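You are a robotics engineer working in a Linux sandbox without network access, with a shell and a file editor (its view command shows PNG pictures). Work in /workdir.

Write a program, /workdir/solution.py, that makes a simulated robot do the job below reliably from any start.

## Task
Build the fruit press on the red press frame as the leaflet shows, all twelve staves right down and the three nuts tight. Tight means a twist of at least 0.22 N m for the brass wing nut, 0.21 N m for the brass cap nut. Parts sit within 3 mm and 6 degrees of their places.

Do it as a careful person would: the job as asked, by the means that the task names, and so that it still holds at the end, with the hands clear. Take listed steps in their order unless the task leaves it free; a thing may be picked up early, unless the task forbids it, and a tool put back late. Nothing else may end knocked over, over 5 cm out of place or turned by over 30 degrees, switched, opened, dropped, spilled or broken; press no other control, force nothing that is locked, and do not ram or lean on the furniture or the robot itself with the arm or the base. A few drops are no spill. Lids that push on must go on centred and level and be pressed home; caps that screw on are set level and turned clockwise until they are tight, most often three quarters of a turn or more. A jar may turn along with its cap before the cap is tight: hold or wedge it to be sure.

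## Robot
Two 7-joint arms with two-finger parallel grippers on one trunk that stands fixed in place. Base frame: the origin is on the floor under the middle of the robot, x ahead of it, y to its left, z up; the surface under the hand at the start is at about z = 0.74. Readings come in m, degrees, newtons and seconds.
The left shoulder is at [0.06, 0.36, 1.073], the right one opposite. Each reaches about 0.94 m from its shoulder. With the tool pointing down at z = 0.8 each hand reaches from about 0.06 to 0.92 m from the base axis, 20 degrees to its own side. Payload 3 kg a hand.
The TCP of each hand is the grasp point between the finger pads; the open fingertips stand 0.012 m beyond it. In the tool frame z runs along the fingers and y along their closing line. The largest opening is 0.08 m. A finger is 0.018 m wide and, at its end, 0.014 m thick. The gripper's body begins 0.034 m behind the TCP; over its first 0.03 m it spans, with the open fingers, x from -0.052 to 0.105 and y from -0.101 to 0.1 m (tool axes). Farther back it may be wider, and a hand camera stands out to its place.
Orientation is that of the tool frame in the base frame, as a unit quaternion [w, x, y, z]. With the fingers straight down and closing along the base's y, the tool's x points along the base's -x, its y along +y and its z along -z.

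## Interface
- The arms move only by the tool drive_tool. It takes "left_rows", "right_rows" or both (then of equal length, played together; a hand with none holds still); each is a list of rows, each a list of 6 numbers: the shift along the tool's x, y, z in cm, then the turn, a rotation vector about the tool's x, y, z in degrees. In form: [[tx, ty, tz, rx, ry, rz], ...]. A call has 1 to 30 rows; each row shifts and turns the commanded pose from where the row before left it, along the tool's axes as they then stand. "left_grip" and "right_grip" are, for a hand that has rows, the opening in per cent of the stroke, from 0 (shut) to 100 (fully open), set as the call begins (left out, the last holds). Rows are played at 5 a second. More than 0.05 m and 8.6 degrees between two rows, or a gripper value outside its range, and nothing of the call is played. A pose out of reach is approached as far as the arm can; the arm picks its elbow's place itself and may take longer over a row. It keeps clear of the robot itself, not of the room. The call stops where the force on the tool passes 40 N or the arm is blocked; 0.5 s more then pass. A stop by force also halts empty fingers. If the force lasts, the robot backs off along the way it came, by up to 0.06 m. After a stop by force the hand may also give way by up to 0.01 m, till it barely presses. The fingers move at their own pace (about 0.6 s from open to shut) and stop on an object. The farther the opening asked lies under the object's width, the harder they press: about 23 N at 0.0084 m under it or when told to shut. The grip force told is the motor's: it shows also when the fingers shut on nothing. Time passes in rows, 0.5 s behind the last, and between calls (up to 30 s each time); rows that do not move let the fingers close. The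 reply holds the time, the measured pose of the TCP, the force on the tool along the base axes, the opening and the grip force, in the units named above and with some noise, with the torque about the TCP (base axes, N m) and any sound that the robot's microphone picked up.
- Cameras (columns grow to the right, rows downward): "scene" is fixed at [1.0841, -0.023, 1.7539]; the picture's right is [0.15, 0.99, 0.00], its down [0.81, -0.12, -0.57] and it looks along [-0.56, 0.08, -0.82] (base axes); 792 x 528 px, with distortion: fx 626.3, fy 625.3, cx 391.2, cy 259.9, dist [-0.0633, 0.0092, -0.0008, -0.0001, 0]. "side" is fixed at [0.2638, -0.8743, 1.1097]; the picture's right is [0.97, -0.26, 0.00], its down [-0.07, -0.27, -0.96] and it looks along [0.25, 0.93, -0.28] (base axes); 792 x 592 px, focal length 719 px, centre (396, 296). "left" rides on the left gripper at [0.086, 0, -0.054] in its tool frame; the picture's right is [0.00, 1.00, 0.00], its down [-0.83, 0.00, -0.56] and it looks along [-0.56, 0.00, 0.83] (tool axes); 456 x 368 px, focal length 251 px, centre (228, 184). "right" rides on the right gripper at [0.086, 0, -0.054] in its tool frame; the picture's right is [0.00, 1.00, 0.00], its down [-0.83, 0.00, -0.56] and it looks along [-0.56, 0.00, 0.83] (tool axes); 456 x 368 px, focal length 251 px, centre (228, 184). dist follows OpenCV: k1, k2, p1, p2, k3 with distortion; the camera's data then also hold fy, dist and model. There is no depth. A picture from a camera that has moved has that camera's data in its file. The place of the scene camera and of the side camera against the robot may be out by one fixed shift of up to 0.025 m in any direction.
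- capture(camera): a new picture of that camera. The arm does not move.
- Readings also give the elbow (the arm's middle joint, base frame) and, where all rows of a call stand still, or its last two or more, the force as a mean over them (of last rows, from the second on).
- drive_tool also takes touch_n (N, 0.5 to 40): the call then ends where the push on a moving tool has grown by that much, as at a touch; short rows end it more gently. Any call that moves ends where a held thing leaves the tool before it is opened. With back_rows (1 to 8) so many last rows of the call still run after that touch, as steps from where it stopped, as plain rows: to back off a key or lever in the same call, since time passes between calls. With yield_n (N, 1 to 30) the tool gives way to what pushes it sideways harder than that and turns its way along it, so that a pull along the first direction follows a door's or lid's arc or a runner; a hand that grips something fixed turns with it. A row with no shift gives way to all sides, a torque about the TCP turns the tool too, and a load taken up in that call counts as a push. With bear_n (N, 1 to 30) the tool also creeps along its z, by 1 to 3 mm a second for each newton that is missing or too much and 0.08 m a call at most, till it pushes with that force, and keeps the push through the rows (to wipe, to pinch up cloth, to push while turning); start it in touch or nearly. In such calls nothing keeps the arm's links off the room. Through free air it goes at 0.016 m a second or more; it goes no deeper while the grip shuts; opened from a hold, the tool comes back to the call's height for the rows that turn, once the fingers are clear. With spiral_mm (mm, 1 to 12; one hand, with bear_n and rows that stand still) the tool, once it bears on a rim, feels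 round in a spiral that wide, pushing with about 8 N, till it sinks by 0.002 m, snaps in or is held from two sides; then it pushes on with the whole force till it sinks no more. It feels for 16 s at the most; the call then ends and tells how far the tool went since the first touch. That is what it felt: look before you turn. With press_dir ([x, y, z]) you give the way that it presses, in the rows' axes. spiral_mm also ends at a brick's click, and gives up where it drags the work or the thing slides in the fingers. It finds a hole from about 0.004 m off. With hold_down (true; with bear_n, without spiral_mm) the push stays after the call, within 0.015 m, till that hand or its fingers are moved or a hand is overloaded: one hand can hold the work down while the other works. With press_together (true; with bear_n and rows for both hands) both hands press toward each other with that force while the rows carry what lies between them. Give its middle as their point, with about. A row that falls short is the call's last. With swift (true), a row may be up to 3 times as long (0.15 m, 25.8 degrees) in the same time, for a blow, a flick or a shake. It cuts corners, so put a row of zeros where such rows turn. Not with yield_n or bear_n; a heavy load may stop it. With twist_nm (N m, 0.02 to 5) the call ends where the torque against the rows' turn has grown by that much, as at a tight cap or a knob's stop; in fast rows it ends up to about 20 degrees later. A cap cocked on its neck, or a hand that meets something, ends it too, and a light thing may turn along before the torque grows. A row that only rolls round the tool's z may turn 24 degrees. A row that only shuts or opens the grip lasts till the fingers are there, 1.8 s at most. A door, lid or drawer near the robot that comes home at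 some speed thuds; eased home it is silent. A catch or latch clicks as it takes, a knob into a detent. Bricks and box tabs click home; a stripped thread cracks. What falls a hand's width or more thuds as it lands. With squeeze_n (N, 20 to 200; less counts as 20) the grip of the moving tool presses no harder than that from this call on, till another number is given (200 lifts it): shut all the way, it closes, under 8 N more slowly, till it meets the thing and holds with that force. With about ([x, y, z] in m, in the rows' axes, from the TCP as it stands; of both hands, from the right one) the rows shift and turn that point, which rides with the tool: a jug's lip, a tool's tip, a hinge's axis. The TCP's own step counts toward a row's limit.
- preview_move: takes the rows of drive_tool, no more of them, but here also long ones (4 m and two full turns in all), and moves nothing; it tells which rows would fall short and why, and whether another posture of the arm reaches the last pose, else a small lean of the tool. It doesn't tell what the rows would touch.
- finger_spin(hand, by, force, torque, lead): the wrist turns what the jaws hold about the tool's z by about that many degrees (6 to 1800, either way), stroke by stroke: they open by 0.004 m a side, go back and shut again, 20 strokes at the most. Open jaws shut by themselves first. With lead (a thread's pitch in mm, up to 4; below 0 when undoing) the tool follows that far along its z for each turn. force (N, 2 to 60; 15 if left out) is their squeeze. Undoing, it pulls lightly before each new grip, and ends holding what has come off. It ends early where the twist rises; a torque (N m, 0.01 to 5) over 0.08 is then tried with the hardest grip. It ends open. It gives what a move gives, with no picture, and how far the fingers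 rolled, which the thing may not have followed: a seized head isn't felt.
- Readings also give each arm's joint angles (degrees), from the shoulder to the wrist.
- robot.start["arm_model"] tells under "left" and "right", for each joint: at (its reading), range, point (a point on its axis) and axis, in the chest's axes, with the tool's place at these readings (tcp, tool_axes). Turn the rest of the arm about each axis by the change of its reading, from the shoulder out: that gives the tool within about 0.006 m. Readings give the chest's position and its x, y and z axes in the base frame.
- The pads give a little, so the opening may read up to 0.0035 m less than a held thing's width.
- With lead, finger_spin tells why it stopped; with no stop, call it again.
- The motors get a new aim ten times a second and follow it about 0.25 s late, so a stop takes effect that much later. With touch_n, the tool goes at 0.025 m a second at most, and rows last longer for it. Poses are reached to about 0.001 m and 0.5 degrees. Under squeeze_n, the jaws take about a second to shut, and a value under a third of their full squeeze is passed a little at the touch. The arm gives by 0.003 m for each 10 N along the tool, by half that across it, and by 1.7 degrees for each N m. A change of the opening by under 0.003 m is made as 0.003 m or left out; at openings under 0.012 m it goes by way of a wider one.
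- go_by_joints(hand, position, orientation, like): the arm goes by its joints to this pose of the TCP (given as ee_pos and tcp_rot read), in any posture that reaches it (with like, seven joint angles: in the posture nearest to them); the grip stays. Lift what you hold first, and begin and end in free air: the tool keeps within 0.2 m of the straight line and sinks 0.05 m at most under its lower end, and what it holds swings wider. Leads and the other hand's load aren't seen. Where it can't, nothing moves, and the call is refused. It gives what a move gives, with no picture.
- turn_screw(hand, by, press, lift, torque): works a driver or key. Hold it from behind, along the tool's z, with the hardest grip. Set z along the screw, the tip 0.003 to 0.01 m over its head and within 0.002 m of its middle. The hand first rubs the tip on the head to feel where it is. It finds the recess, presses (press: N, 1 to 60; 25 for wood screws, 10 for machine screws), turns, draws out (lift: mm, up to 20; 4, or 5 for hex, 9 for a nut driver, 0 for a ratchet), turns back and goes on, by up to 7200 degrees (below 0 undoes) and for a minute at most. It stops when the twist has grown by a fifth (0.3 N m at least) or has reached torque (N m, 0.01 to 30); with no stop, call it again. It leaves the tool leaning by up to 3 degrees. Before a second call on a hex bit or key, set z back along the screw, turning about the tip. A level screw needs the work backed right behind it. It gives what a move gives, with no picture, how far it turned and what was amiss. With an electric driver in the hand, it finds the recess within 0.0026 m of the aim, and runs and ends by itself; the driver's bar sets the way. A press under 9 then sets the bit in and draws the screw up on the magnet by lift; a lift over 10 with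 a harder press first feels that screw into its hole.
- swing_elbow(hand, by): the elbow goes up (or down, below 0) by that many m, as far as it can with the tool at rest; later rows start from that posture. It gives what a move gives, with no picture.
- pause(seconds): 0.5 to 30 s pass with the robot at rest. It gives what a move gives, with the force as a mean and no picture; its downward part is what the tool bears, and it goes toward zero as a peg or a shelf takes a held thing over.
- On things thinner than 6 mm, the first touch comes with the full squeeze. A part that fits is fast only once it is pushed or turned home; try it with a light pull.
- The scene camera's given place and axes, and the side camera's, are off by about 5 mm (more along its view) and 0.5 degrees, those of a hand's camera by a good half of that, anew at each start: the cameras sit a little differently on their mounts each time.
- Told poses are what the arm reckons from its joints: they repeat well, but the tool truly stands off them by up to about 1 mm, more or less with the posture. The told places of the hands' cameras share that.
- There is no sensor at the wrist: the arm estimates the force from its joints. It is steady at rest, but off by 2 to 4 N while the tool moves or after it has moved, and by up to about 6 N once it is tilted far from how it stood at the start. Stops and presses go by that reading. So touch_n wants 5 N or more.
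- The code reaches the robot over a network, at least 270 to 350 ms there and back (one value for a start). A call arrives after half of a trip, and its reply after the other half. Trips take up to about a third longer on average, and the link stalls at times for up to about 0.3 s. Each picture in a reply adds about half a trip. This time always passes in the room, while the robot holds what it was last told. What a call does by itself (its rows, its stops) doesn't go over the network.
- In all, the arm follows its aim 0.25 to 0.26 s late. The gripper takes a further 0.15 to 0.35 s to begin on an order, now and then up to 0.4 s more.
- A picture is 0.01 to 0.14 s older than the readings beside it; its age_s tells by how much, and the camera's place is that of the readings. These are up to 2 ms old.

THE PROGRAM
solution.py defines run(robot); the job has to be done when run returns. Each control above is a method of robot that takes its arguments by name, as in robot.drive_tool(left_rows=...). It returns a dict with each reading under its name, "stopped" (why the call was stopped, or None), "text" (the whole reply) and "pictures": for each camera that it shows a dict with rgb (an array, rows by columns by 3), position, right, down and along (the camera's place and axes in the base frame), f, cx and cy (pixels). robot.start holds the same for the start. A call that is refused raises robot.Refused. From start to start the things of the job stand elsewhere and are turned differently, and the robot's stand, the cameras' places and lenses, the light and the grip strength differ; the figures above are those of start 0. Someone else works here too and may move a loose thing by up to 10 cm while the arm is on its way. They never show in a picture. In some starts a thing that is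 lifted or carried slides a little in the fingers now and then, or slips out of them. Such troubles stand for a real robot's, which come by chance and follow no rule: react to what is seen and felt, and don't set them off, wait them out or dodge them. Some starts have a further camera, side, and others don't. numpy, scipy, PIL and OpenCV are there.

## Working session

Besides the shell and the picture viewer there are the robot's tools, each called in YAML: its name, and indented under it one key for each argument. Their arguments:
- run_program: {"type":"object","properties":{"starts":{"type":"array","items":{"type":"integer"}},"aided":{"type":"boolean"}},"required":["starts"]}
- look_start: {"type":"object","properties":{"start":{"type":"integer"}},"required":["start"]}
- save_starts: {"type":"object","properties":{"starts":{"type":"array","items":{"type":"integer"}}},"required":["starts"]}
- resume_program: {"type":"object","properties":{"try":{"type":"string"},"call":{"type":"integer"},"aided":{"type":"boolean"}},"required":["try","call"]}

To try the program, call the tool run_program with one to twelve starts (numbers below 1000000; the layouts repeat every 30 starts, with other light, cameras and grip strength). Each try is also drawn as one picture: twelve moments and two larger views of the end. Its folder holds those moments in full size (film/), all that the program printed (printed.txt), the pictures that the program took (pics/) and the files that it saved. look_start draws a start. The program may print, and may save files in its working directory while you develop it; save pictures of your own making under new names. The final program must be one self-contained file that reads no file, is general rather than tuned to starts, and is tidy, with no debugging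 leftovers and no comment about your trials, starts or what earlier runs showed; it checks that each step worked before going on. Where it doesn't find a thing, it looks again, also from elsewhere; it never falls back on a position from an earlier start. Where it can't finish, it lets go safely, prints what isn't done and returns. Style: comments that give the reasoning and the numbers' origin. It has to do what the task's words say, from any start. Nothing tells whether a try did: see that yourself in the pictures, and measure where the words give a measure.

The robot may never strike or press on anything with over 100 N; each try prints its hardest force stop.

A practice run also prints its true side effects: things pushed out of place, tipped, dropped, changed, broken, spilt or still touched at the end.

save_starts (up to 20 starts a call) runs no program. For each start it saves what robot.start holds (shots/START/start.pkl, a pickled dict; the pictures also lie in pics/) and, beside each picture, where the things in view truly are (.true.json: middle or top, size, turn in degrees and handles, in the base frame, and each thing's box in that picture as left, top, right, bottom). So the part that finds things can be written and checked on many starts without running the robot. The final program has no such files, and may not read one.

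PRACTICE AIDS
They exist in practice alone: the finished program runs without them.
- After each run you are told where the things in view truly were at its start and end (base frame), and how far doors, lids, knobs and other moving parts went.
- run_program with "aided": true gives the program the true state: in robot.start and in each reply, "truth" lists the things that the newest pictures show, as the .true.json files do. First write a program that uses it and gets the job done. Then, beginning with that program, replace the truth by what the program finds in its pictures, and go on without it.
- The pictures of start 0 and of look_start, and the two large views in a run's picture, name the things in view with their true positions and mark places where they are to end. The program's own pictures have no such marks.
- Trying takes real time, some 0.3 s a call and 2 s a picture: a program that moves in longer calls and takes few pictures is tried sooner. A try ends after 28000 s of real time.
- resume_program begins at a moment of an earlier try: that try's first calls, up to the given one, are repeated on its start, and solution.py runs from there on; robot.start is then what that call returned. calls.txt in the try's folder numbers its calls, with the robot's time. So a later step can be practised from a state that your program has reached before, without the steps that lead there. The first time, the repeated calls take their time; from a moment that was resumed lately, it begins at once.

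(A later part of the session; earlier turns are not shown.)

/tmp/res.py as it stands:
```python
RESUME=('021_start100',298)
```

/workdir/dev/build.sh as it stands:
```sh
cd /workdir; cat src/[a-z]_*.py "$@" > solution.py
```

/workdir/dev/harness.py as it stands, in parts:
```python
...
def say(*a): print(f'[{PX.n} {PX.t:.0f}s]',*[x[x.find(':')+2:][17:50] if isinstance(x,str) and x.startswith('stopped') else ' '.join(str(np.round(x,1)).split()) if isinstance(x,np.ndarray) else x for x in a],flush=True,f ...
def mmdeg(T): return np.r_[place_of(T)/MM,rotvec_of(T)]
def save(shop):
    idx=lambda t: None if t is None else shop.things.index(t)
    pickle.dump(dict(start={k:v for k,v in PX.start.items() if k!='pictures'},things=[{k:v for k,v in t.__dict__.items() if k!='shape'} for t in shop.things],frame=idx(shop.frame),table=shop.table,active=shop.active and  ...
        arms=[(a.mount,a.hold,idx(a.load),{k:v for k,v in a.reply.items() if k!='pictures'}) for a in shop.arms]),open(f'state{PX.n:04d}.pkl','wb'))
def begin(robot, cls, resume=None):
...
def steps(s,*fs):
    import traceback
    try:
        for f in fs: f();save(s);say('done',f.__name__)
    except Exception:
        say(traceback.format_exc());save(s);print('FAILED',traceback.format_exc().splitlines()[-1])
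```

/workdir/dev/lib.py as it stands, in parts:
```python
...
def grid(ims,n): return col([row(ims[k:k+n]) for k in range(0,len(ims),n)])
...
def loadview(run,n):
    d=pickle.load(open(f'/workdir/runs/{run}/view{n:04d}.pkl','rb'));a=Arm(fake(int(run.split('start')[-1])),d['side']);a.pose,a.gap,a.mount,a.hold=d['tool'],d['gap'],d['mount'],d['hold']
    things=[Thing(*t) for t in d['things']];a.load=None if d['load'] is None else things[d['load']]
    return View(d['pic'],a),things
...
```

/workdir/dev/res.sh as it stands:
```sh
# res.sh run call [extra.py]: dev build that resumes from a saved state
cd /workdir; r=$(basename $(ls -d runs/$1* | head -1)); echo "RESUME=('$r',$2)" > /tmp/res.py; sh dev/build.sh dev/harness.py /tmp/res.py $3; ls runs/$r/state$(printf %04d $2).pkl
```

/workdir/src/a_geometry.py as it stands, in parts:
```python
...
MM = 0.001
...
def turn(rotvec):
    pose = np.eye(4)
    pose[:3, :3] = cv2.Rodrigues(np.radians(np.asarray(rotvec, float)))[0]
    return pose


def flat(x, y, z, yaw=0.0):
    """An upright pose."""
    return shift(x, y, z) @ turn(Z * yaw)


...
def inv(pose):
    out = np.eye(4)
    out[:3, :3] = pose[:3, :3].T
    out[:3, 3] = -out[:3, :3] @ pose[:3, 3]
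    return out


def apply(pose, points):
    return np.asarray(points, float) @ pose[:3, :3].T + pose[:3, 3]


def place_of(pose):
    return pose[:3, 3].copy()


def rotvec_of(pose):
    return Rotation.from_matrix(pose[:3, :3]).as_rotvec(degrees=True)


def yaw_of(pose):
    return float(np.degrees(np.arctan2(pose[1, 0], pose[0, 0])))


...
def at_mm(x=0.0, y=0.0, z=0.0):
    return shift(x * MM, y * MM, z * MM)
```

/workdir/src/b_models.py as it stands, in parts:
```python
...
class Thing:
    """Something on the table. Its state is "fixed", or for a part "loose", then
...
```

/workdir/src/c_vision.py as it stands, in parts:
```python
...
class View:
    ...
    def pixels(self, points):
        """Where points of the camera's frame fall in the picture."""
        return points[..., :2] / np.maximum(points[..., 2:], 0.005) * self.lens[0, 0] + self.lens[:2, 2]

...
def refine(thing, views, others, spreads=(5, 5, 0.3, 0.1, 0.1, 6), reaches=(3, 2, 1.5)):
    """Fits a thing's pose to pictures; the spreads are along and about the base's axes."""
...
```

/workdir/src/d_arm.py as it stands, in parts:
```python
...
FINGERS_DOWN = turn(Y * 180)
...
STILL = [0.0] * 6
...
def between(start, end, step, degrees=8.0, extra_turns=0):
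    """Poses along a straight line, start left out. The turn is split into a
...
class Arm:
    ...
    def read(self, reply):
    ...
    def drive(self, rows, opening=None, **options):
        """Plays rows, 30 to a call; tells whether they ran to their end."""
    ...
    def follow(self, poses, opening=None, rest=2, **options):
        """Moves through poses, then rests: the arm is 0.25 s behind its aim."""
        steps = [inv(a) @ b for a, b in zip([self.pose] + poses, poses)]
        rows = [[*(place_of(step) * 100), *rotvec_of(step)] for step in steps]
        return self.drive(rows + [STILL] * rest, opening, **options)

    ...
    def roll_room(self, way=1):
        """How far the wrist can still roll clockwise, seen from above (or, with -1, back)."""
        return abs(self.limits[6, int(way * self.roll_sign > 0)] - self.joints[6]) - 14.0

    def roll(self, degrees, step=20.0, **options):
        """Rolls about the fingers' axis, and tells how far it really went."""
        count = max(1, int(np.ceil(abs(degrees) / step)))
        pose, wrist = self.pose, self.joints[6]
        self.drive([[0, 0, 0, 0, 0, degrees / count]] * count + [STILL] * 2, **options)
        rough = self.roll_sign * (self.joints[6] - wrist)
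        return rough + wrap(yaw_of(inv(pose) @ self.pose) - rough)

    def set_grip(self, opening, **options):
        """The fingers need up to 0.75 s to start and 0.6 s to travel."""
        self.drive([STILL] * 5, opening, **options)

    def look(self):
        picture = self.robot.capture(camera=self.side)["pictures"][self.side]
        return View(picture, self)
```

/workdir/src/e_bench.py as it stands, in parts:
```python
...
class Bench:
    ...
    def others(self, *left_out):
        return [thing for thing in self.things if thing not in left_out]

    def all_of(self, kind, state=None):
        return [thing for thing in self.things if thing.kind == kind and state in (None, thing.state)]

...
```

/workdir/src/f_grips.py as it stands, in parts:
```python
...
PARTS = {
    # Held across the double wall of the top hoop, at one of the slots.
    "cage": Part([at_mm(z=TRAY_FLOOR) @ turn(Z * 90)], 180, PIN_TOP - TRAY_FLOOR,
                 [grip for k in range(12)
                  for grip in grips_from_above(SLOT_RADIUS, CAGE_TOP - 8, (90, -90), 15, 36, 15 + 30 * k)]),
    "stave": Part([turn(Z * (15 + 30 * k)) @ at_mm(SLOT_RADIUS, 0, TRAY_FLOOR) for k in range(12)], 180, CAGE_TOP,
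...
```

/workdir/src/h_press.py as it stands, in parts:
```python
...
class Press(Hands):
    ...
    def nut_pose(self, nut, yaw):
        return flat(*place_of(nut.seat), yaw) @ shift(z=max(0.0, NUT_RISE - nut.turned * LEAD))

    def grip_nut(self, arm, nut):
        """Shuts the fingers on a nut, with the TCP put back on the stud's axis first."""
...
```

```bash
cd /workdir && cat > dev/x23.py <<'E'

def run(robot):
    s=begin(robot,Press); arm=s.active; nut=s.all_of('cap nut')[0]; nut.state='started'
    G=PARTS['cap nut'].grips[0].pose
    def gf(): return arm.reply['right_grasp_force']
    def yaw_now():
        v=arm.look(); best=None
        for y in (-12,0,12):
            t=Thing('cap nut',s.nut_pose(nut,yaw_of(nut.pose)+y)); p,f=refine(t,[v],s.others(nut),(2,2,0.7,0.1,0.1,10),(3,2,1.5,1.2))
            if best is None or f.match>best[1].match: best=(p,f)
        return yaw_of(best[0]),best[1].match
    def measure(tag):
        t0=arm.torque[2]; arm.set_grip(0.04); t1=arm.torque[2]
        arm.roll(-arm.roll_room(-1),24.0)
        y,m=yaw_now(); say('YAW',tag,f'{y%36:.1f} m{m:.2f} T before/after opening {t0:.2f} {t1:.2f} q7 {arm.joints[6]:.0f}')
    def steps_(n,d,tag,base=None,**o):
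        T=[]
        for k in range(n):
            if base is None: arm.drive([[0,0,0,0,0,d]]+[STILL]*2,**o)
            else:
                st=inv(base)@turn(Z*d)@base
                arm.drive([[*(place_of(st)*100),*rotvec_of(st)]]+[STILL]*2,**o)
            nut.turned=min(nut.turned+d,2220); T.append(arm.torque[2])
        say(tag,f'mean {np.mean(T):.3f} sd {np.std(T):.2f} late {np.mean(T[3:]):.3f} gap {arm.gap} gf {gf()} F',arm.force,' '.join(f'{t:.2f}' for t in T),arm.stopped)
    def off(step):
        arm.drive([[*(place_of(step)*100),*rotvec_of(step)]]+[STILL]*3); say('  off',mmdeg(step),'gap',arm.gap,gf(),arm.force,' '.join(f'{t:.2f}' for t in arm.torque),arm.stopped)
    def go():
        measure('start')
        s.grip_nut(arm,nut)
        steps_(20,5,'free')
        for k in range(8):
            steps_(4,5,'seat'); y,m=yaw_now(); say('   in hand',nut.turned,f'abs {y%36:.1f} rel {(y-yaw_of(arm.pose@FINGERS_DOWN))%36:.1f} m{m:.2f}')
        measure('seated')
        s.grip_nut(arm,nut); steps_(20,4,'plain')
        for k in range(6):
            arm.drive([[0,0,0,0,0,8]]); a=arm.torque[2]; arm.read(PX.pause(seconds=0.5)); b=arm.torque[2]; arm.read(PX.pause(seconds=2)); say('decay',a,b,arm.torque[2])
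        measure('plain'); save(s)
        s.grip_nut(arm,nut); arm.roll(arm.roll_room(),24.0); measure('fast')
        for tag,step in (('shift x 3',at_mm(3)),('shift x 5.5',at_mm(5.5)),('push y 3',at_mm(y=3)),('tilt x 1.5',turn(X*1.5)),('tilt x 3',turn(X*3))):
            s.grip_nut(arm,nut); off(step); steps_(18,4,tag,step); measure(tag)
        for x in (11.5,13):
            arm.follow(between(arm.pose,s.nut_pose(nut,yaw_of(arm.pose@FINGERS_DOWN))@G@at_mm(x),0.005)); arm.set_grip(0.0); say('edge',x,arm.gap,gf())
            for k in range(3): off(at_mm(-(x-5.5)/3))
            steps_(18,4,f'edge {x}',at_mm(5.5)); measure(f'edge {x}')
    steps(s,go)
E
sh dev/res.sh 022 596 dev/x23.py
```

```text
runs/022_start100/state0596.pkl
```

resume_program:
  try: "022_start100"
  call: 596

```text
start 100: the program ran to its end; ended at 1907 s after 289 calls; force stops 0; side effects: none; picture: runs/023_start100/film.png
truly, at the start (base frame, m): black hoop cage middle [0.544, 0.38, 0.784], turned 71.0 degrees; beech stave middle [0.36, 0.215, 0.804], turned -90.0 degrees; beech stave middle [0.406, 0.215, 0.804], turned -90.0 degrees; beech stave middle [0.452, 0.215, 0.804], turned -90.0 degrees; beech stave middle [0.498, 0.215, 0.804], turned -90.0 degrees; beech stave middle [0.544, 0.215, 0.804], turned -90.0 degrees; beech stave middle [0.59, 0.215, 0.804], turned -90.0 degrees; beech stave middle [0.36, -0.215, 0.804], turned -90.0 degrees; beech stave middle [0.406, -0.215, 0.804], turned -90.0 degrees; beech stave middle [0.452, -0.215, 0.804], turned -90.0 degrees; beech stave middle [0.498, -0.215, 0.804], turned -90.0 degrees; beech stave middle [0.544, -0.215, 0.804], turned -90.0 degrees; beech stave middle [0.59, -0.215, 0.804], turned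 -90.0 degrees; press head middle [0.409, -0.314, 0.812], turned -3.0 degrees; steel collar middle [0.352, 0.077, 0.744], turned 64.0 degrees; steel collar middle [0.29, 0.236, 0.744], turned -179.0 degrees
truly, at the end (base frame, m): black hoop cage middle [0.5, -0.001, 0.829], turned 90.0 degrees; beech stave middle [0.436, 0.017, 0.845], turned -105.0 degrees; beech stave middle [0.453, 0.046, 0.845], turned -135.0 degrees; beech stave middle [0.483, 0.063, 0.845], turned -165.0 degrees; beech stave middle [0.517, 0.063, 0.845], turned -15.0 degrees; beech stave middle [0.547, 0.046, 0.845], turned -45.0 degrees; beech stave middle [0.564, 0.016, 0.845], turned -75.0 degrees; beech stave middle [0.436, -0.018, 0.845], turned -75.0 degrees; beech stave middle [0.453, -0.047, 0.845], turned -45.0 degrees; beech stave middle [0.483, -0.064, 0.845], turned -15.0 degrees; beech stave middle [0.517, -0.065, 0.845], turned -165.0 degrees; beech stave middle [0.546, -0.048, 0.845], turned -135.0 degrees; beech stave middle [0.564, -0.017, 0.845], turned -105.0 degrees; press head middle [0.499, -0.001, 0.954], turned 90.0 degrees; steel collar middle [0.5, -0.125, 0.944], turned 5.0 degrees; steel collar middle [0.5, 0.124, 0.944], turned 159.0 degrees
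```

```bash
cd /workdir; cat runs/023*/say.txt | cut -c1-230
```

```text
[599 1467s] YAW start 28.1 m0.59 T before/after opening -0.24 -0.19 q7 -194
[621 1501s] free mean -0.129 sd 0.07 late -0.126 gap 0.0268 gf 23.9 F [ 0.7 -3.7 2.9] -0.22 -0.10 -0.10 -0.12 -0.06 -0.15 -0.20 -0.02 0.01 -0.13 -0.22 -0.01 -0.13 -0.05 -0.22 -0.09 -0.17 -0.15 -0.21 -0.23 None
[625 1507s] seat mean -0.100 sd 0.03 late -0.110 gap 0.0268 gf 24.4 F [-3.3 -3.2 1.1] -0.06 -0.08 -0.15 -0.11 None
[626 1507s]    in hand 2117.820104057055 abs 31.2 rel 24.8 m0.58
[630 1513s] seat mean -0.108 sd 0.04 late -0.140 gap 0.0268 gf 24.3 F [ 0.8 -3.7 2. ] -0.14 -0.10 -0.05 -0.14 None
[631 1513s]    in hand 2137.820104057055 abs 31.1 rel 8.5 m0.60
[635 1520s] seat mean -0.143 sd 0.02 late -0.170 gap 0.0268 gf 23.6 F [-0.9 -2.9 4.1] -0.11 -0.14 -0.15 -0.17 None
[636 1520s]    in hand 2157.820104057055 abs 14.8 rel 12.3 m0.77
[640 1526s] seat mean 0.045 sd 0.10 late 0.060 gap 0.0268 gf 24.0 F [-2.2 -0.9 1.9] -0.12 0.10 0.14 0.06 None
[641 1526s]    in hand 2177.820104057055 abs 29.8 rel 11.1 m0.56
[645 1532s] seat mean 0.065 sd 0.10 late 0.000 gap 0.0268 gf 24.3 F [-0.6 1.6 -0.3] -0.06 0.11 0.21 0.00 None
[646 1532s]    in hand 2197.820104057055 abs 2.4 rel 3.8 m0.77
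[650 1539s] seat mean 0.005 sd 0.06 late -0.090 gap 0.0268 gf 24.3 F [2.7 0.1 1.3] 0.00 0.05 0.06 -0.09 None
[651 1539s]    in hand 2217.820104057055 abs 4.3 rel 25.7 m0.71
[655 1545s] seat mean 0.050 sd 0.10 late 0.050 gap 0.0268 gf 24.0 F [ 1.7 -5.8 1.3] 0.18 0.06 -0.09 0.05 None
[656 1545s]    in hand 2220 abs 32.5 rel 1.7 m0.62
[660 1552s] seat mean -0.015 sd 0.08 late -0.020 gap 0.0268 gf 24.0 F [ 0.8 -3. 2.5] 0.11 -0.12 -0.03 -0.02 None
[661 1552s]    in hand 2220 abs 12.0 rel 1.1 m0.54
[664 1558s] YAW seated 0.8 m0.59 T before/after opening -0.02 -0.13 q7 -194
[686 1591s] plain mean -0.010 sd 0.07 late -0.005 gap 0.0268 gf 24.2 F [-0.9 -2.9 1.7] -0.05 -0.04 -0.02 0.05 0.02 0.07 -0.02 -0.01 0.05 -0.12 -0.05 -0.09 -0.01 -0.11 0.00 0.14 0.12 -0.02 -0.14 0.03 None
[689 1596s] decay 0.18 0.11 0.06
[692 1602s] decay -0.03 -0.07 -0.09
[695 1607s] decay 0.13 0.04 0.06
[698 1612s] decay 0.04 0.01 -0.05
[701 1617s] decay 0.06 0.02 -0.04
[704 1622s] decay 0.11 0.09 0.02
[707 1628s] YAW plain 34.8 m0.62 T before/after opening 0.02 -0.10 q7 -194
[713 1642s] YAW fast 33.2 m0.65 T before/after opening -0.07 -0.14 q7 -193
[716 1648s]   off [3. 0. 0. 0. 0. 0.] gap 0.0268 23.9 [-10.3 -8.3 2.6] -0.05 0.11 -0.16 None
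[734 1674s] shift x 3 mean -0.022 sd 0.07 late -0.008 gap 0.0268 gf 23.8 F [-1.3 0. 4.2] -0.13 -0.14 -0.01 0.09 0.06 0.02 -0.16 0.05 -0.03 -0.07 0.00 -0.01 -0.05 0.07 -0.06 -0.10 0.00 0.07 None
[737 1679s] YAW shift x 3 32.5 m0.62 T before/after opening 0.07 -0.19 q7 -195
[740 1685s]   off [5.5 0. 0. 0. 0. 0. ] gap 0.0268 23.7 [-13.1 -15. 4.3] 0.26 0.26 -0.10 None
[758 1711s] shift x 5.5 mean -0.011 sd 0.07 late -0.002 gap 0.0268 gf 24.9 F [ 0.4 -2. 0.4] 0.02 -0.18 0.00 0.00 0.02 0.18 -0.09 -0.05 0.05 -0.05 -0.08 0.06 -0.01 -0.05 -0.01 -0.01 0.01 0.00 None
[761 1716s] YAW shift x 5.5 32.1 m0.52 T before/after opening 0.00 -0.23 q7 -195
[764 1722s]   off [0. 3. 0. 0. 0. 0.] gap 0.0268 23.5 [-6.1 0.4 1.9] 0.42 0.28 -0.30 None
[782 1748s] push y 3 mean 0.042 sd 0.07 late 0.049 gap 0.0268 gf 23.8 F [-2.4 7.5 2.1] 0.00 -0.03 0.05 -0.05 0.08 0.11 0.01 0.07 0.02 0.06 0.00 0.05 -0.03 0.17 0.20 0.05 0.06 -0.06 None
[785 1753s] YAW push y 3 30.2 m0.61 T before/after opening -0.06 -0.30 q7 -194
[788 1758s]   off [0. 0. 0. 1.5 0. 0. ] gap 0.0268 24.1 [-2. -0.4 1.5] -0.01 -0.29 -0.06 None
[806 1785s] tilt x 1.5 mean 0.002 sd 0.07 late 0.014 gap 0.0268 gf 23.8 F [ 1.5 -1.1 -0.5] -0.16 0.01 -0.02 -0.08 -0.01 -0.08 0.05 0.05 -0.04 0.00 -0.03 0.05 -0.04 0.06 0.07 0.15 0.02 0.04 None
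[809 1789s] YAW tilt x 1.5 28.9 m0.59 T before/after opening 0.04 -0.17 q7 -195
[812 1795s]   off [0. 0. 0. 3. 0. 0.] gap 0.0268 24.1 [-1.8 1.4 1.9] -0.24 -0.28 -0.18 None
[830 1821s] tilt x 3 mean 0.014 sd 0.08 late 0.010 gap 0.0268 gf 24.0 F [ 2. -2.9 2.8] 0.07 -0.02 0.06 -0.06 0.09 0.12 -0.04 -0.16 -0.07 0.09 -0.10 0.02 0.03 0.06 0.03 -0.06 0.16 0.04 None
[833 1826s] YAW tilt x 3 27.5 m0.63 T before/after opening 0.04 -0.21 q7 -194
[835 1830s] edge 11.5 0.026 24.4
[836 1832s]   off [-2. 0. 0. 0. 0. 0.] gap 0.026 24.0 [-0.9 6.7 -0.4] -0.05 -0.15 -0.13 None
[837 1834s]   off [-2. 0. 0. 0. 0. 0.] gap 0.026 24.2 [ 3.7 9.9 -0.3] 0.01 -0.07 -0.16 None
[838 1835s]   off [-2. 0. 0. 0. 0. 0.] gap 0.0257 23.9 [ 8.3 15.3 -0.2] 0.00 -0.12 -0.17 None
[856 1862s] edge 11.5 mean 0.014 sd 0.10 late 0.013 gap 0.0268 gf 24.1 F [ 2.1 -0.6 1. ] 0.03 -0.02 0.06 -0.03 -0.13 0.06 -0.02 0.02 0.21 0.17 0.04 -0.05 -0.09 0.04 0.08 -0.09 -0.15 0.13 None
[859 1866s] YAW edge 11.5 22.9 m0.58 T before/after opening 0.13 -0.19 q7 -194
[861 1871s] edge 13 0.0252 24.1
[862 1872s]   off [-2.5 0. 0. 0. 0. 0. ] gap 0.0252 24.0 [3.8 4.8 0. ] 0.15 -0.15 -0.28 None
[863 1874s]   off [-2.5 0. 0. 0. 0. 0. ] gap 0.0252 23.8 [ 8.6 10. 0.1] 0.24 -0.12 -0.28 None
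[864 1876s]   off [-2.5 0. 0. 0. 0. 0. ] gap 0.025 23.9 [13. 15.1 0. ] 0.32 -0.21 -0.25 None
[882 1902s] edge 13 mean 0.001 sd 0.08 late -0.001 gap 0.0268 gf 24.0 F [-1.7 -1. 1.1] 0.05 -0.02 -0.01 0.08 0.10 -0.03 0.15 -0.02 -0.01 -0.17 0.01 -0.07 -0.05 0.00 0.12 -0.04 -0.13 0.05 None
[885 1906s] YAW edge 13 23.0 m0.50 T before/after opening 0.05 -0.12 q7 -195
[885 1906s] done go
```

```bash
cd /workdir && cat dev/lib.py | head -70; cat dev/zoom.py; ls runs/023*/ | head -50
```

```text
import pickle,sys,glob,time,os,json
for _f in sorted(glob.glob('/workdir/src/[a-z]_*.py')): exec(compile(open(_f).read(),_f,'exec'))
np.set_printoptions(precision=3,suppress=True,linewidth=200)
class R: pass
def fake(s):
    r=R();r.start=pickle.load(open(f'/workdir/shots/{s%30}/start.pkl','rb'));return r
def survey(d):
    c,out,truth=pickle.load(open(d+'/views.pkl','rb'));r=fake(int(d.split('start')[-1]));arms={h:Arm(r,h) for h in('left','right')};vs=[]
    for h,pose,gap,pic in out:
        a=arms[h];a.pose=pose;a.gap=gap;vs.append(View(pic,a))
    return c,arms,vs,truth
def row(ims):
    h=max(i.shape[0] for i in ims);return np.hstack([cv2.copyMakeBorder(i,0,h-i.shape[0],0,4,0) for i in ims])
def col(ims):
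    w=max(i.shape[1] for i in ims);return np.vstack([cv2.copyMakeBorder(i,0,4,0,w-i.shape[1],0) for i in ims])
def grid(ims,n): return col([row(ims[k:k+n]) for k in range(0,len(ims),n)])
def draw(v,things,at=None,size=None,scale=2,fingers=False,text='',block=None,gamma=1,dot=8):
    size=size or v.image.shape[1::-1]
    o=np.zeros(2) if at is None else np.round(v.pixels(apply(inv(v.camera),at))-np.array(size)/2)
    im=cv2.warpAffine(v.image[...,::-1].copy(),np.array([[scale,0,-o[0]*scale],[0,scale,-o[1]*scale]],float),(int(size[0]*scale),int(size[1]*scale)),flags=cv2.INTER_CUBIC)
    im=(255*(np.clip(im,0,255)/255.)**gamma).astype('u1');B=v.blockers(things if block is None else block)
    for sh,T in v.blockers(things)[0 if fingers else 1:]:
        P,_=v.edges(sh,T,B if sh is not v.fingers else [])
        for q in (v.pixels(apply(T,P))-o)*scale: cv2.circle(im,tuple(int(a) for a in np.round(q*8)),dot,(0,255,0),-1,cv2.LINE_AA,3)
    cv2.putText(im,text,(2,14),0,.45,(0,255,255),1);return im
def loadview(run,n):
    d=pickle.load(open(f'/workdir/runs/{run}/view{n:04d}.pkl','rb'));a=Arm(fake(int(run.split('start')[-1])),d['side']);a.pose,a.gap,a.mount,a.hold=d['tool'],d['gap'],d['mount'],d['hold']
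    things=[Thing(*t) for t in d['things']];a.load=None if d['load'] is None else things[d['load']]
    return View(d['pic'],a),things
def views(run): return [int(f[-8:-4]) for f in sorted(glob.glob(f'/workdir/runs/{run}/view0*.pkl'))]
def mmdeg(T): return np.r_[place_of(T)/MM,rotvec_of(T)]
def say(*a): print(*a)
def loadstate(run,n=None):
    f=sorted(glob.glob(f'/workdir/runs/{run}*/state*.pkl'))[-1] if n is None else glob.glob(f'/workdir/runs/{run}*/state{n:04d}.pkl')[0]
    d=pickle.load(open(f,'rb'));r=R();r.start=d['start'];shop=Press(r);shop.things=[]
    for t in d['things']:
        o=Thing(t['kind'],t['pose']); o.__dict__.update(t); shop.things.append(o)
    shop.frame=shop.things[d['frame']]; shop.table=d['table']; shop.active=shop.arms[d['active']=='right']
    for a,(m,h,l,r) in zip(shop.arms,d['arms']):
        a.mount,a.hold,a.load=m,h,None if l is None else shop.things[l]; a.read(r)
    return shop
def blame(s,arm,pose,gap,thing,lifts=(0,.02,.05)):
    q=arm.natural(pose)
    if q is None: return 'reach'
    P,r=arm.balls(pose,q,gap,False);c=[(round(min(clearance(P+l*Z,r,[t]) for l in lifts)*1000,1),t.kind) for t in s.others(thing)]
    return sorted(c)[:2],round(arm.slack(q)),round(((P[:,2]-r).min()-s.table)*1000,1)
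def layout(n):
    s=Press(fake(n));s.things=[Thing(*t) for t in pickle.load(open('/workdir/dev/layouts.pkl','rb'))[n] if t[1][0,3]>.05];s.frame=s.things[2];return s
def advance(s,stage):
    cage,head=s.all_of('cage')[0],s.all_of('head')[0]
    if stage>=1: cage.pose=s.frame.pose@at_mm(z=45)@turn(Z*90)
    if stage>=2:
        for k,t in enumerate(s.all_of('stave')): t.pose=cage.pose@turn(Z*(15+30*k))@at_mm(x=66)
    if stage>=3: head.pose=s.frame.pose@at_mm(z=142)@turn(Z*90)
"""zoom.py run cols scale w h zoff n..."""
exec(open('/workdir/dev/lib.py').read())
run=os.path.basename(glob.glob('/workdir/runs/'+sys.argv[1]+'*')[0]);ims=[]
for n in (list(map(int,sys.argv[7:])) or views(run)):
    v,T=loadview(run,n);ims.append(draw(v,[],at=apply(v.tool,(0,0,float(sys.argv[6])*MM)),size=(int(sys.argv[4]),int(sys.argv[5])),scale=float(sys.argv[3]),text=str(n)))
cv2.imwrite('/workdir/v/s.png',grid(ims,int(sys.argv[2])))
calls.txt
film
film.png
log.txt
pics
printed.txt
say.txt
solution.py
state0707.pkl
state0885.pkl
view0599.pkl
view0626.pkl
view0631.pkl
view0636.pkl
view0641.pkl
view0646.pkl
view0651.pkl
view0656.pkl
view0661.pkl
view0664.pkl
view0707.pkl
view0713.pkl
view0737.pkl
view0761.pkl
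view0785.pkl
view0809.pkl
view0833.pkl
view0859.pkl
view0885.pkl
```

```bash
cd /workdir && python dev/zoom.py 023 5 3 96 96 -3 664 707 713 737 761 785 809 833 859 885
```

```text
(no output)
```

View /workdir/v/s.png

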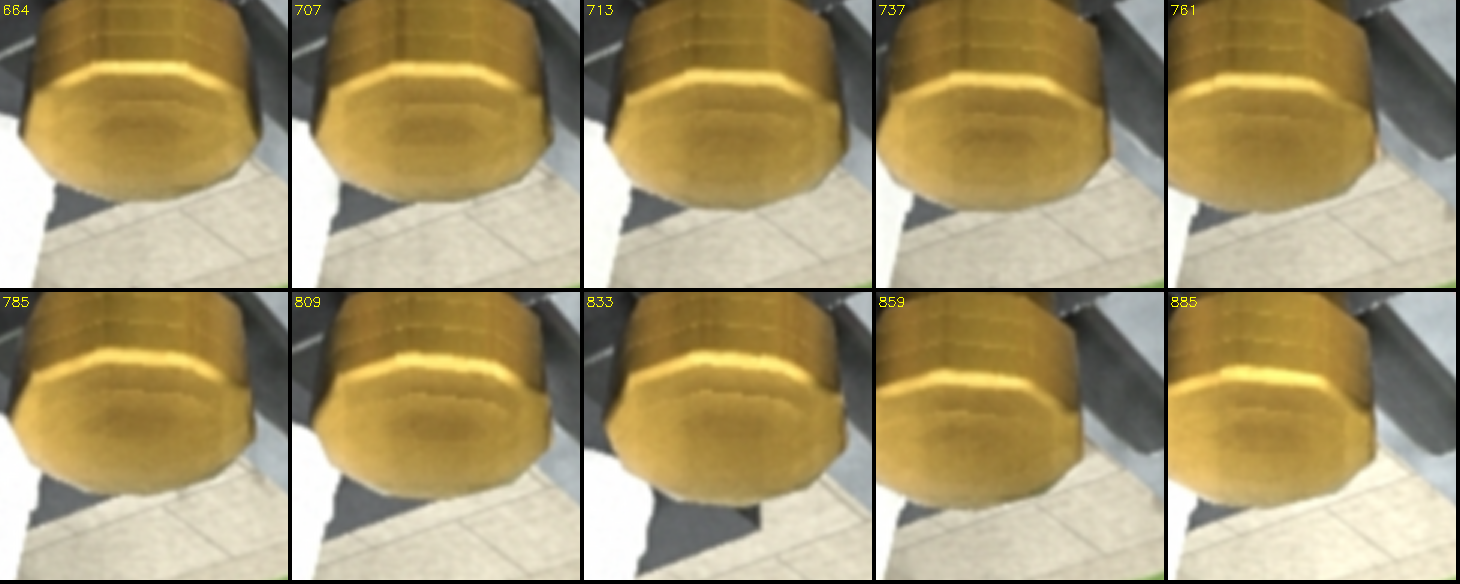

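```bash
cd /workdir && cat > dev/x24.py <<'E'

def run(robot):
    s=begin(robot,Press); arm=s.active; nut=s.all_of('cap nut')[0]; nut.state='started'
    G=PARTS['cap nut'].grips[0].pose
    def gf(): return arm.reply['right_grasp_force']
    P=[]
    def yaw_now():
        v=arm.look(); best=None
        for y in (-12,0,12):
            t=Thing('cap nut',s.nut_pose(nut,yaw_of(nut.pose)+y)); p,f=refine(t,[v],s.others(nut),(2,2,0.7,0.1,0.1,10),(3,2,1.5,1.2))
            if best is None or f.match>best[1].match: best=(p,f)
        return yaw_of(best[0]),best[1].match
    def measure(tag):
        t0=arm.torque[2]; arm.set_grip(0.05); t1=arm.torque[2]
        if not P:
            arm.roll(-arm.roll_room(-1),24.0); P.append((flat(*place_of(nut.seat),yaw_of(arm.pose@FINGERS_DOWN))@G,arm.joints[6]))
        arm.roll(arm.roll_sign*(P[0][1]-arm.joints[6]),24.0); arm.follow(between(arm.pose,P[0][0],0.005))
        y,m=yaw_now(); say('YAW',tag,f'{y%36:.1f} m{m:.2f} T before/after opening {t0:.2f} {t1:.2f} q7 {arm.joints[6]:.0f}')
    def steps_(n,d,tag,base=None,rest=2,**o):
        T=[]
        for k in range(n):
            st=turn(Z*d) if base is None else inv(base)@turn(Z*d)@base
            arm.drive([[*(place_of(st)*100),*rotvec_of(st)] if base is not None else [0,0,0,0,0,d]]+[STILL]*rest,**o)
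            nut.turned=min(nut.turned+abs(d),2220); T.append(arm.torque[2])
        say(tag,f'mean {np.mean(T):.3f} sd {np.std(T):.2f} gap {arm.gap} gf {gf()} F',arm.force,' '.join(f'{t:.2f}' for t in T),arm.stopped)
    def off(step):
        arm.drive([[*(place_of(step)*100),*rotvec_of(step)]]+[STILL]*3); say('  off',mmdeg(step),'gap',arm.gap,gf(),arm.force,' '.join(f'{t:.2f}' for t in arm.torque),arm.stopped)
    def go():
        measure('start'); steps_(40,4,'empty',rest=0); measure('start')
        s.grip_nut(arm,nut); steps_(35,4,'free',rest=0); measure('free')
        s.grip_nut(arm,nut); steps_(16,4,'seat',rest=0); measure('seated')
        for k in range(3): s.grip_nut(arm,nut); steps_(25,4,'plain',rest=0); measure('plain')
        for k in range(2): s.grip_nut(arm,nut); arm.drive([[0,0,0,0,0,1.0]]*150); measure('slow 30s')
        for k in range(2): s.grip_nut(arm,nut); arm.roll(arm.roll_room(),24.0); measure('fast')
        for k in range(2):
            s.grip_nut(arm,nut); arm.drive([[0,0,0,0,0,8.0]]*35); measure('medium')
        for x in (11.5,11.5,13):
            arm.follow(between(arm.pose,s.nut_pose(nut,yaw_of(arm.pose@FINGERS_DOWN))@G@at_mm(x),0.005)); arm.set_grip(0.0)
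            off(at_mm(-(x-5.5))); steps_(8,4,f'edge {x}',at_mm(5.5),rest=0); measure(f'edge {x}')
        for k in range(8):
            arm.roll(200,24.0); s.grip_nut(arm,nut); steps_(12,-2,'undo',rest=0); measure('undo')
    steps(s,go)
E
sh dev/res.sh 022 596 dev/x24.py
```

```text
runs/022_start100/state0596.pkl
```

resume_program:
  try: "022_start100"
  call: 596

```text
start 100: the program ran to its end; ended at 2144 s after 454 calls; force stops 0; side effects: none; picture: runs/024_start100/film.png
truly, at the start (base frame, m): black hoop cage middle [0.544, 0.38, 0.784], turned 71.0 degrees; beech stave middle [0.36, 0.215, 0.804], turned -90.0 degrees; beech stave middle [0.406, 0.215, 0.804], turned -90.0 degrees; beech stave middle [0.452, 0.215, 0.804], turned -90.0 degrees; beech stave middle [0.498, 0.215, 0.804], turned -90.0 degrees; beech stave middle [0.544, 0.215, 0.804], turned -90.0 degrees; beech stave middle [0.59, 0.215, 0.804], turned -90.0 degrees; beech stave middle [0.36, -0.215, 0.804], turned -90.0 degrees; beech stave middle [0.406, -0.215, 0.804], turned -90.0 degrees; beech stave middle [0.452, -0.215, 0.804], turned -90.0 degrees; beech stave middle [0.498, -0.215, 0.804], turned -90.0 degrees; beech stave middle [0.544, -0.215, 0.804], turned -90.0 degrees; beech stave middle [0.59, -0.215, 0.804], turned -90.0 degrees; press head middle [0.409, -0.314, 0.812], turned -3.0 degrees; steel collar middle [0.352, 0.077, 0.744], turned 64.0 degrees; steel collar middle [0.29, 0.236, 0.744], turned -179.0 degrees
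truly, at the end (base frame, m): black hoop cage middle [0.5, -0.001, 0.829], turned 90.0 degrees; beech stave middle [0.436, 0.017, 0.845], turned -105.0 degrees; beech stave middle [0.453, 0.046, 0.845], turned -135.0 degrees; beech stave middle [0.483, 0.063, 0.845], turned -165.0 degrees; beech stave middle [0.517, 0.063, 0.845], turned -15.0 degrees; beech stave middle [0.547, 0.046, 0.845], turned -45.0 degrees; beech stave middle [0.564, 0.016, 0.845], turned -75.0 degrees; beech stave middle [0.436, -0.018, 0.845], turned -75.0 degrees; beech stave middle [0.453, -0.047, 0.845], turned -45.0 degrees; beech stave middle [0.483, -0.064, 0.845], turned -15.0 degrees; beech stave middle [0.517, -0.065, 0.845], turned -165.0 degrees; beech stave middle [0.546, -0.048, 0.845], turned -135.0 degrees; beech stave middle [0.564, -0.017, 0.845], turned -105.0 degrees; press head middle [0.499, -0.001, 0.954], turned 90.0 degrees; steel collar middle [0.5, -0.125, 0.944], turned 5.0 degrees; steel collar middle [0.5, 0.124, 0.944], turned 160.0 degrees
```

```bash
cd /workdir; cat runs/024*/say.txt | cut -c1-260
```

```text
[601 1470s] YAW start 28.3 m0.55 T before/after opening -0.24 -0.19 q7 -194
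[641 1514s] empty mean -0.132 sd 0.08 gap 0.0499 gf 0.1 F [0.3 1.7 3.3] -0.12 -0.20 -0.01 -0.11 -0.05 0.02 -0.14 -0.16 -0.10 -0.10 -0.08 -0.11 -0.05 -0.19 -0.19 0.02 -0.12 -0.18 -0.17 -0.11 -0.26 -0.25 -0.23 -0.26 -0.08 -0.12 -0.26 -0.25 -0.14 -0.09 -0.09 -0.1
[645 1520s] YAW start 29.5 m0.56 T before/after opening -0.09 -0.09 q7 -194
[682 1561s] free mean -0.166 sd 0.08 gap 0.0268 gf 24.2 F [-4.9 -2.7 -0.2] -0.05 -0.16 -0.30 -0.21 -0.08 -0.11 -0.13 -0.21 -0.15 -0.16 -0.32 -0.27 -0.39 -0.06 -0.15 -0.25 -0.10 -0.16 -0.22 -0.15 -0.11 -0.13 -0.30 -0.22 -0.12 -0.12 -0.10 0.00 -0.12 -0.07 -0.13 
[686 1567s] YAW free 31.1 m0.73 T before/after opening -0.22 -0.23 q7 -193
[704 1589s] seat mean -0.079 sd 0.09 gap 0.0268 gf 23.5 F [-0.4 1.3 -0.7] -0.18 -0.17 -0.08 -0.21 -0.26 -0.13 0.04 0.04 -0.02 -0.15 0.02 -0.02 -0.03 -0.03 -0.10 0.01 None
[708 1594s] YAW seated 1.8 m0.69 T before/after opening 0.01 -0.24 q7 -193
[735 1625s] plain mean 0.012 sd 0.10 gap 0.0268 gf 24.2 F [-2. -1.1 0.1] -0.04 -0.05 0.05 0.05 -0.08 -0.08 0.20 0.14 0.01 0.07 0.07 0.07 0.10 -0.13 -0.10 -0.06 0.05 0.03 -0.05 -0.06 0.22 -0.02 -0.16 -0.03 0.09 None
[739 1632s] YAW plain 34.8 m0.57 T before/after opening 0.09 -0.14 q7 -193
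[766 1662s] plain mean 0.020 sd 0.09 gap 0.0268 gf 23.7 F [-4.2 -4.4 2.1] 0.02 0.09 0.07 0.10 -0.12 -0.17 0.00 0.11 -0.03 -0.12 -0.07 0.03 0.05 0.00 0.16 -0.02 0.18 0.08 0.03 -0.09 -0.03 0.09 0.06 0.03 0.05 None
[770 1669s] YAW plain 34.8 m0.59 T before/after opening 0.05 -0.18 q7 -193
[797 1700s] plain mean -0.005 sd 0.09 gap 0.0268 gf 24.4 F [-1.4 -3.3 2.1] -0.01 -0.09 0.00 0.17 0.02 0.01 0.01 -0.04 0.07 0.09 -0.27 0.09 0.06 0.08 -0.11 -0.03 0.06 0.03 0.02 -0.16 -0.13 0.05 0.07 -0.07 -0.04 None
[801 1706s] YAW plain 32.6 m0.64 T before/after opening -0.04 -0.21 q7 -193
[812 1751s] YAW slow 30s 29.2 m0.56 T before/after opening 0.02 -0.23 q7 -193
[823 1797s] YAW slow 30s 22.8 m0.56 T before/after opening 0.04 -0.23 q7 -193
[830 1812s] YAW fast 26.3 m0.64 T before/after opening 0.01 -0.07 q7 -193
[837 1828s] YAW fast 21.5 m0.57 T before/after opening -0.08 -0.28 q7 -193
[845 1849s] YAW medium 18.9 m0.57 T before/after opening -0.02 -0.24 q7 -193
[853 1870s] YAW medium 19.8 m0.61 T before/after opening 0.00 -0.20 q7 -192
[856 1876s]   off [-6. 0. 0. 0. 0. 0.] gap 0.0263 24.0 [12.5 13.3 0. ] 0.12 -0.13 -0.14 None
[864 1885s] edge 11.5 mean -0.006 sd 0.13 gap 0.0268 gf 24.1 F [-0.5 -0.1 -1.3] 0.05 -0.16 -0.07 -0.21 0.10 0.21 0.10 -0.07 None
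[868 1890s] YAW edge 11.5 34.3 m0.55 T before/after opening -0.07 -0.20 q7 -193
[871 1896s]   off [-6. 0. 0. 0. 0. 0.] gap 0.0263 24.4 [ 9. 13.3 -1.5] 0.24 -0.04 -0.04 None
[879 1905s] edge 11.5 mean -0.023 sd 0.10 gap 0.0268 gf 23.9 F [-3.2 0.1 0.6] -0.10 -0.03 -0.14 -0.07 -0.09 0.16 0.09 0.00 None
[883 1911s] YAW edge 11.5 28.2 m0.55 T before/after opening 0.00 -0.15 q7 -193
[886 1917s]   off [-7.5 0. 0. 0. 0. 0. ] gap 0.0255 24.1 [19. 16.6 0.1] 0.37 -0.01 -0.26 None
[894 1926s] edge 13 mean -0.045 sd 0.08 gap 0.0268 gf 24.3 F [4.5 1.7 0.6] 0.00 -0.14 0.13 -0.16 -0.08 -0.04 -0.01 -0.06 None
[898 1931s] YAW edge 13 25.7 m0.71 T before/after opening -0.06 -0.22 q7 -193
[913 1951s] undo mean -0.407 sd 0.04 gap 0.0268 gf 23.8 F [ 0.2 -0.6 0.6] -0.38 -0.41 -0.41 -0.33 -0.36 -0.39 -0.43 -0.50 -0.46 -0.39 -0.41 -0.41 None
[917 1958s] YAW undo 27.8 m0.57 T before/after opening -0.41 -0.11 q7 -192
[932 1978s] undo mean -0.393 sd 0.08 gap 0.0268 gf 24.3 F [1.4 1.3 0.2] -0.49 -0.41 -0.23 -0.38 -0.27 -0.35 -0.34 -0.40 -0.51 -0.43 -0.41 -0.50 None
[936 1984s] YAW undo 29.6 m0.61 T before/after opening -0.50 -0.20 q7 -193
[951 2005s] undo mean -0.372 sd 0.09 gap 0.0268 gf 24.2 F [-0.2 1.3 0.9] -0.29 -0.34 -0.56 -0.54 -0.41 -0.33 -0.25 -0.30 -0.39 -0.32 -0.39 -0.35 None
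[955 2011s] YAW undo 31.5 m0.67 T before/after opening -0.35 -0.12 q7 -193
[970 2031s] undo mean -0.371 sd 0.10 gap 0.0268 gf 23.9 F [ 0.9 -0.2 -0.5] -0.26 -0.31 -0.41 -0.54 -0.60 -0.34 -0.32 -0.29 -0.27 -0.28 -0.40 -0.43 None
[974 2038s] YAW undo 30.9 m0.61 T before/after opening -0.43 -0.21 q7 -192
[989 2058s] undo mean -0.355 sd 0.07 gap 0.0268 gf 24.6 F [0.9 0. 2.9] -0.31 -0.38 -0.37 -0.48 -0.41 -0.46 -0.38 -0.36 -0.28 -0.24 -0.26 -0.33 None
[993 2064s] YAW undo 33.0 m0.58 T before/after opening -0.33 -0.17 q7 -193
[1008 2084s] undo mean -0.313 sd 0.06 gap 0.0268 gf 23.9 F [-0.4 0.6 0.5] -0.38 -0.28 -0.37 -0.32 -0.31 -0.28 -0.27 -0.35 -0.18 -0.32 -0.26 -0.43 None
[1012 2091s] YAW undo 34.3 m0.59 T before/after opening -0.43 -0.20 q7 -192
[1027 2111s] undo mean -0.393 sd 0.09 gap 0.0268 gf 24.0 F [ 0.3 2.9 -0.8] -0.42 -0.24 -0.27 -0.36 -0.43 -0.53 -0.49 -0.50 -0.46 -0.33 -0.32 -0.36 None
[1031 2117s] YAW undo 0.4 m0.69 T before/after opening -0.36 -0.22 q7 -192
[1046 2137s] undo mean -0.317 sd 0.07 gap 0.0268 gf 24.2 F [-0.5 -0.5 -1. ] -0.23 -0.27 -0.23 -0.29 -0.42 -0.41 -0.40 -0.42 -0.31 -0.27 -0.22 -0.33 None
[1050 2144s] YAW undo 35.9 m0.61 T before/after opening -0.33 -0.11 q7 -193
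[1050 2144s] done go
```

```bash
cd /workdir && python dev/zoom.py 024 8 2 92 92 -3
```

```text
(no output)
```

View /workdir/v/s.png

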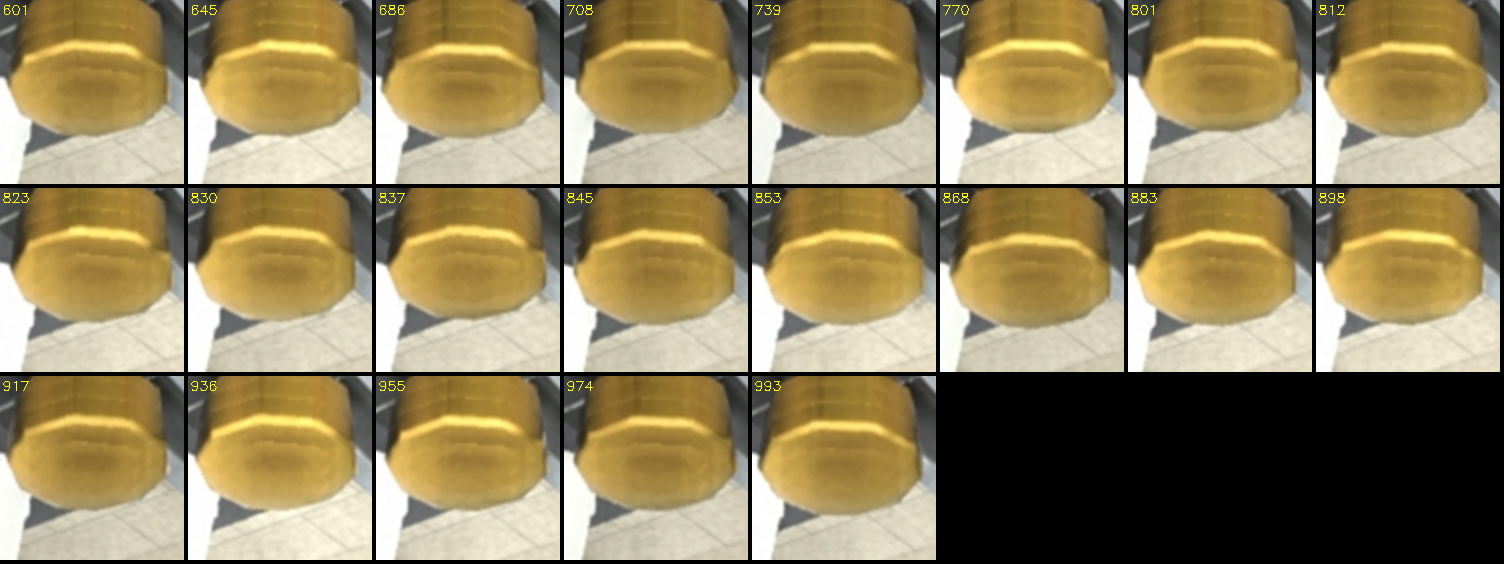

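```bash
cd /workdir && cat > dev/t14.py <<'E'
exec(open('/workdir/dev/lib.py').read())
run='024_start100'; ims=[]
tags={int(l[1:].split()[0]):l.split(']')[1][:34] for l in open(f'runs/{run}/say.txt') if 'YAW' in l}
for n in sorted(tags):
    v,T=loadview(run,n); cap=[t for t in T if t.kind=='cap nut'][0]
    t=Thing('cap nut',cap.pose); p,f=refine(t,[v],[x for x in T if x is not cap],(2,2,0.7,0.1,0.1,10),(3,2,1.5))
    c=place_of(p)+Z*23.7*MM
    cam=place_of(v.camera)-c; a0=np.arctan2(cam[1],cam[0])
    ang=a0+np.radians(np.arange(0,360,1.0)); r=np.arange(9,17,0.05)*MM
    P=c+np.stack([np.cos(ang)[None]*r[:,None],np.sin(ang)[None]*r[:,None],0*r[:,None]+0*ang[None]],-1)
    px=v.pixels(apply(inv(v.camera),P.reshape(-1,3))).reshape(*P.shape[:2],2).astype('f4')
    pol=cv2.remap(v.image,px,None,cv2.INTER_CUBIC)
    ims.append(cv2.resize(pol[...,::-1].clip(0,255).astype('u1'),(720,50),interpolation=cv2.INTER_AREA)); cv2.putText(ims[-1],str(n),(2,14),0,.45,(0,0,255),1)
    y=pol[...,1]-pol[...,2]  # yellowness
    sel=slice(100,260); yy=(y[:,sel]-y[-15:,sel].mean(0))/(y[30:45,sel].mean(0)-y[-15:,sel].mean(0)); R=9+0.05*(45+np.clip(yy[45:],0,1).sum(0))
    A=ang[sel]; out=[]
    for k in (10,12):
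        M=np.column_stack([np.cos(k*A),np.sin(k*A),np.cos(A),np.sin(A),np.cos(2*A),np.sin(2*A),A*0+1]); w=np.linalg.lstsq(M,R,rcond=None)[0]
        out.append(f'n{k} amp {np.hypot(*w[:2]):.2f} ph {np.degrees(np.arctan2(w[1],w[0]))/k%(360/k):.1f}')
    print(n,tags[n],*out)
cv2.imwrite('v/s.png',grid(ims,2))
E
python dev/t14.py
```

```text
601  YAW start 28.3 m0.55 T before/aft n10 amp 0.12 ph 23.6 n12 amp 0.12 ph 29.6Traceback (most recent call last):
  File "/workdir/dev/t14.py", line 5, in <module>
    v,T=loadview(run,n); cap=[t for t in T if t.kind=='cap nut'][0]
        ~~~~~~~~^^^^^^^
  File "<string>", line 27, in loadview
  File "<string>", line 6, in fake
TypeError: 'numpy.ndarray' object is not callable
```

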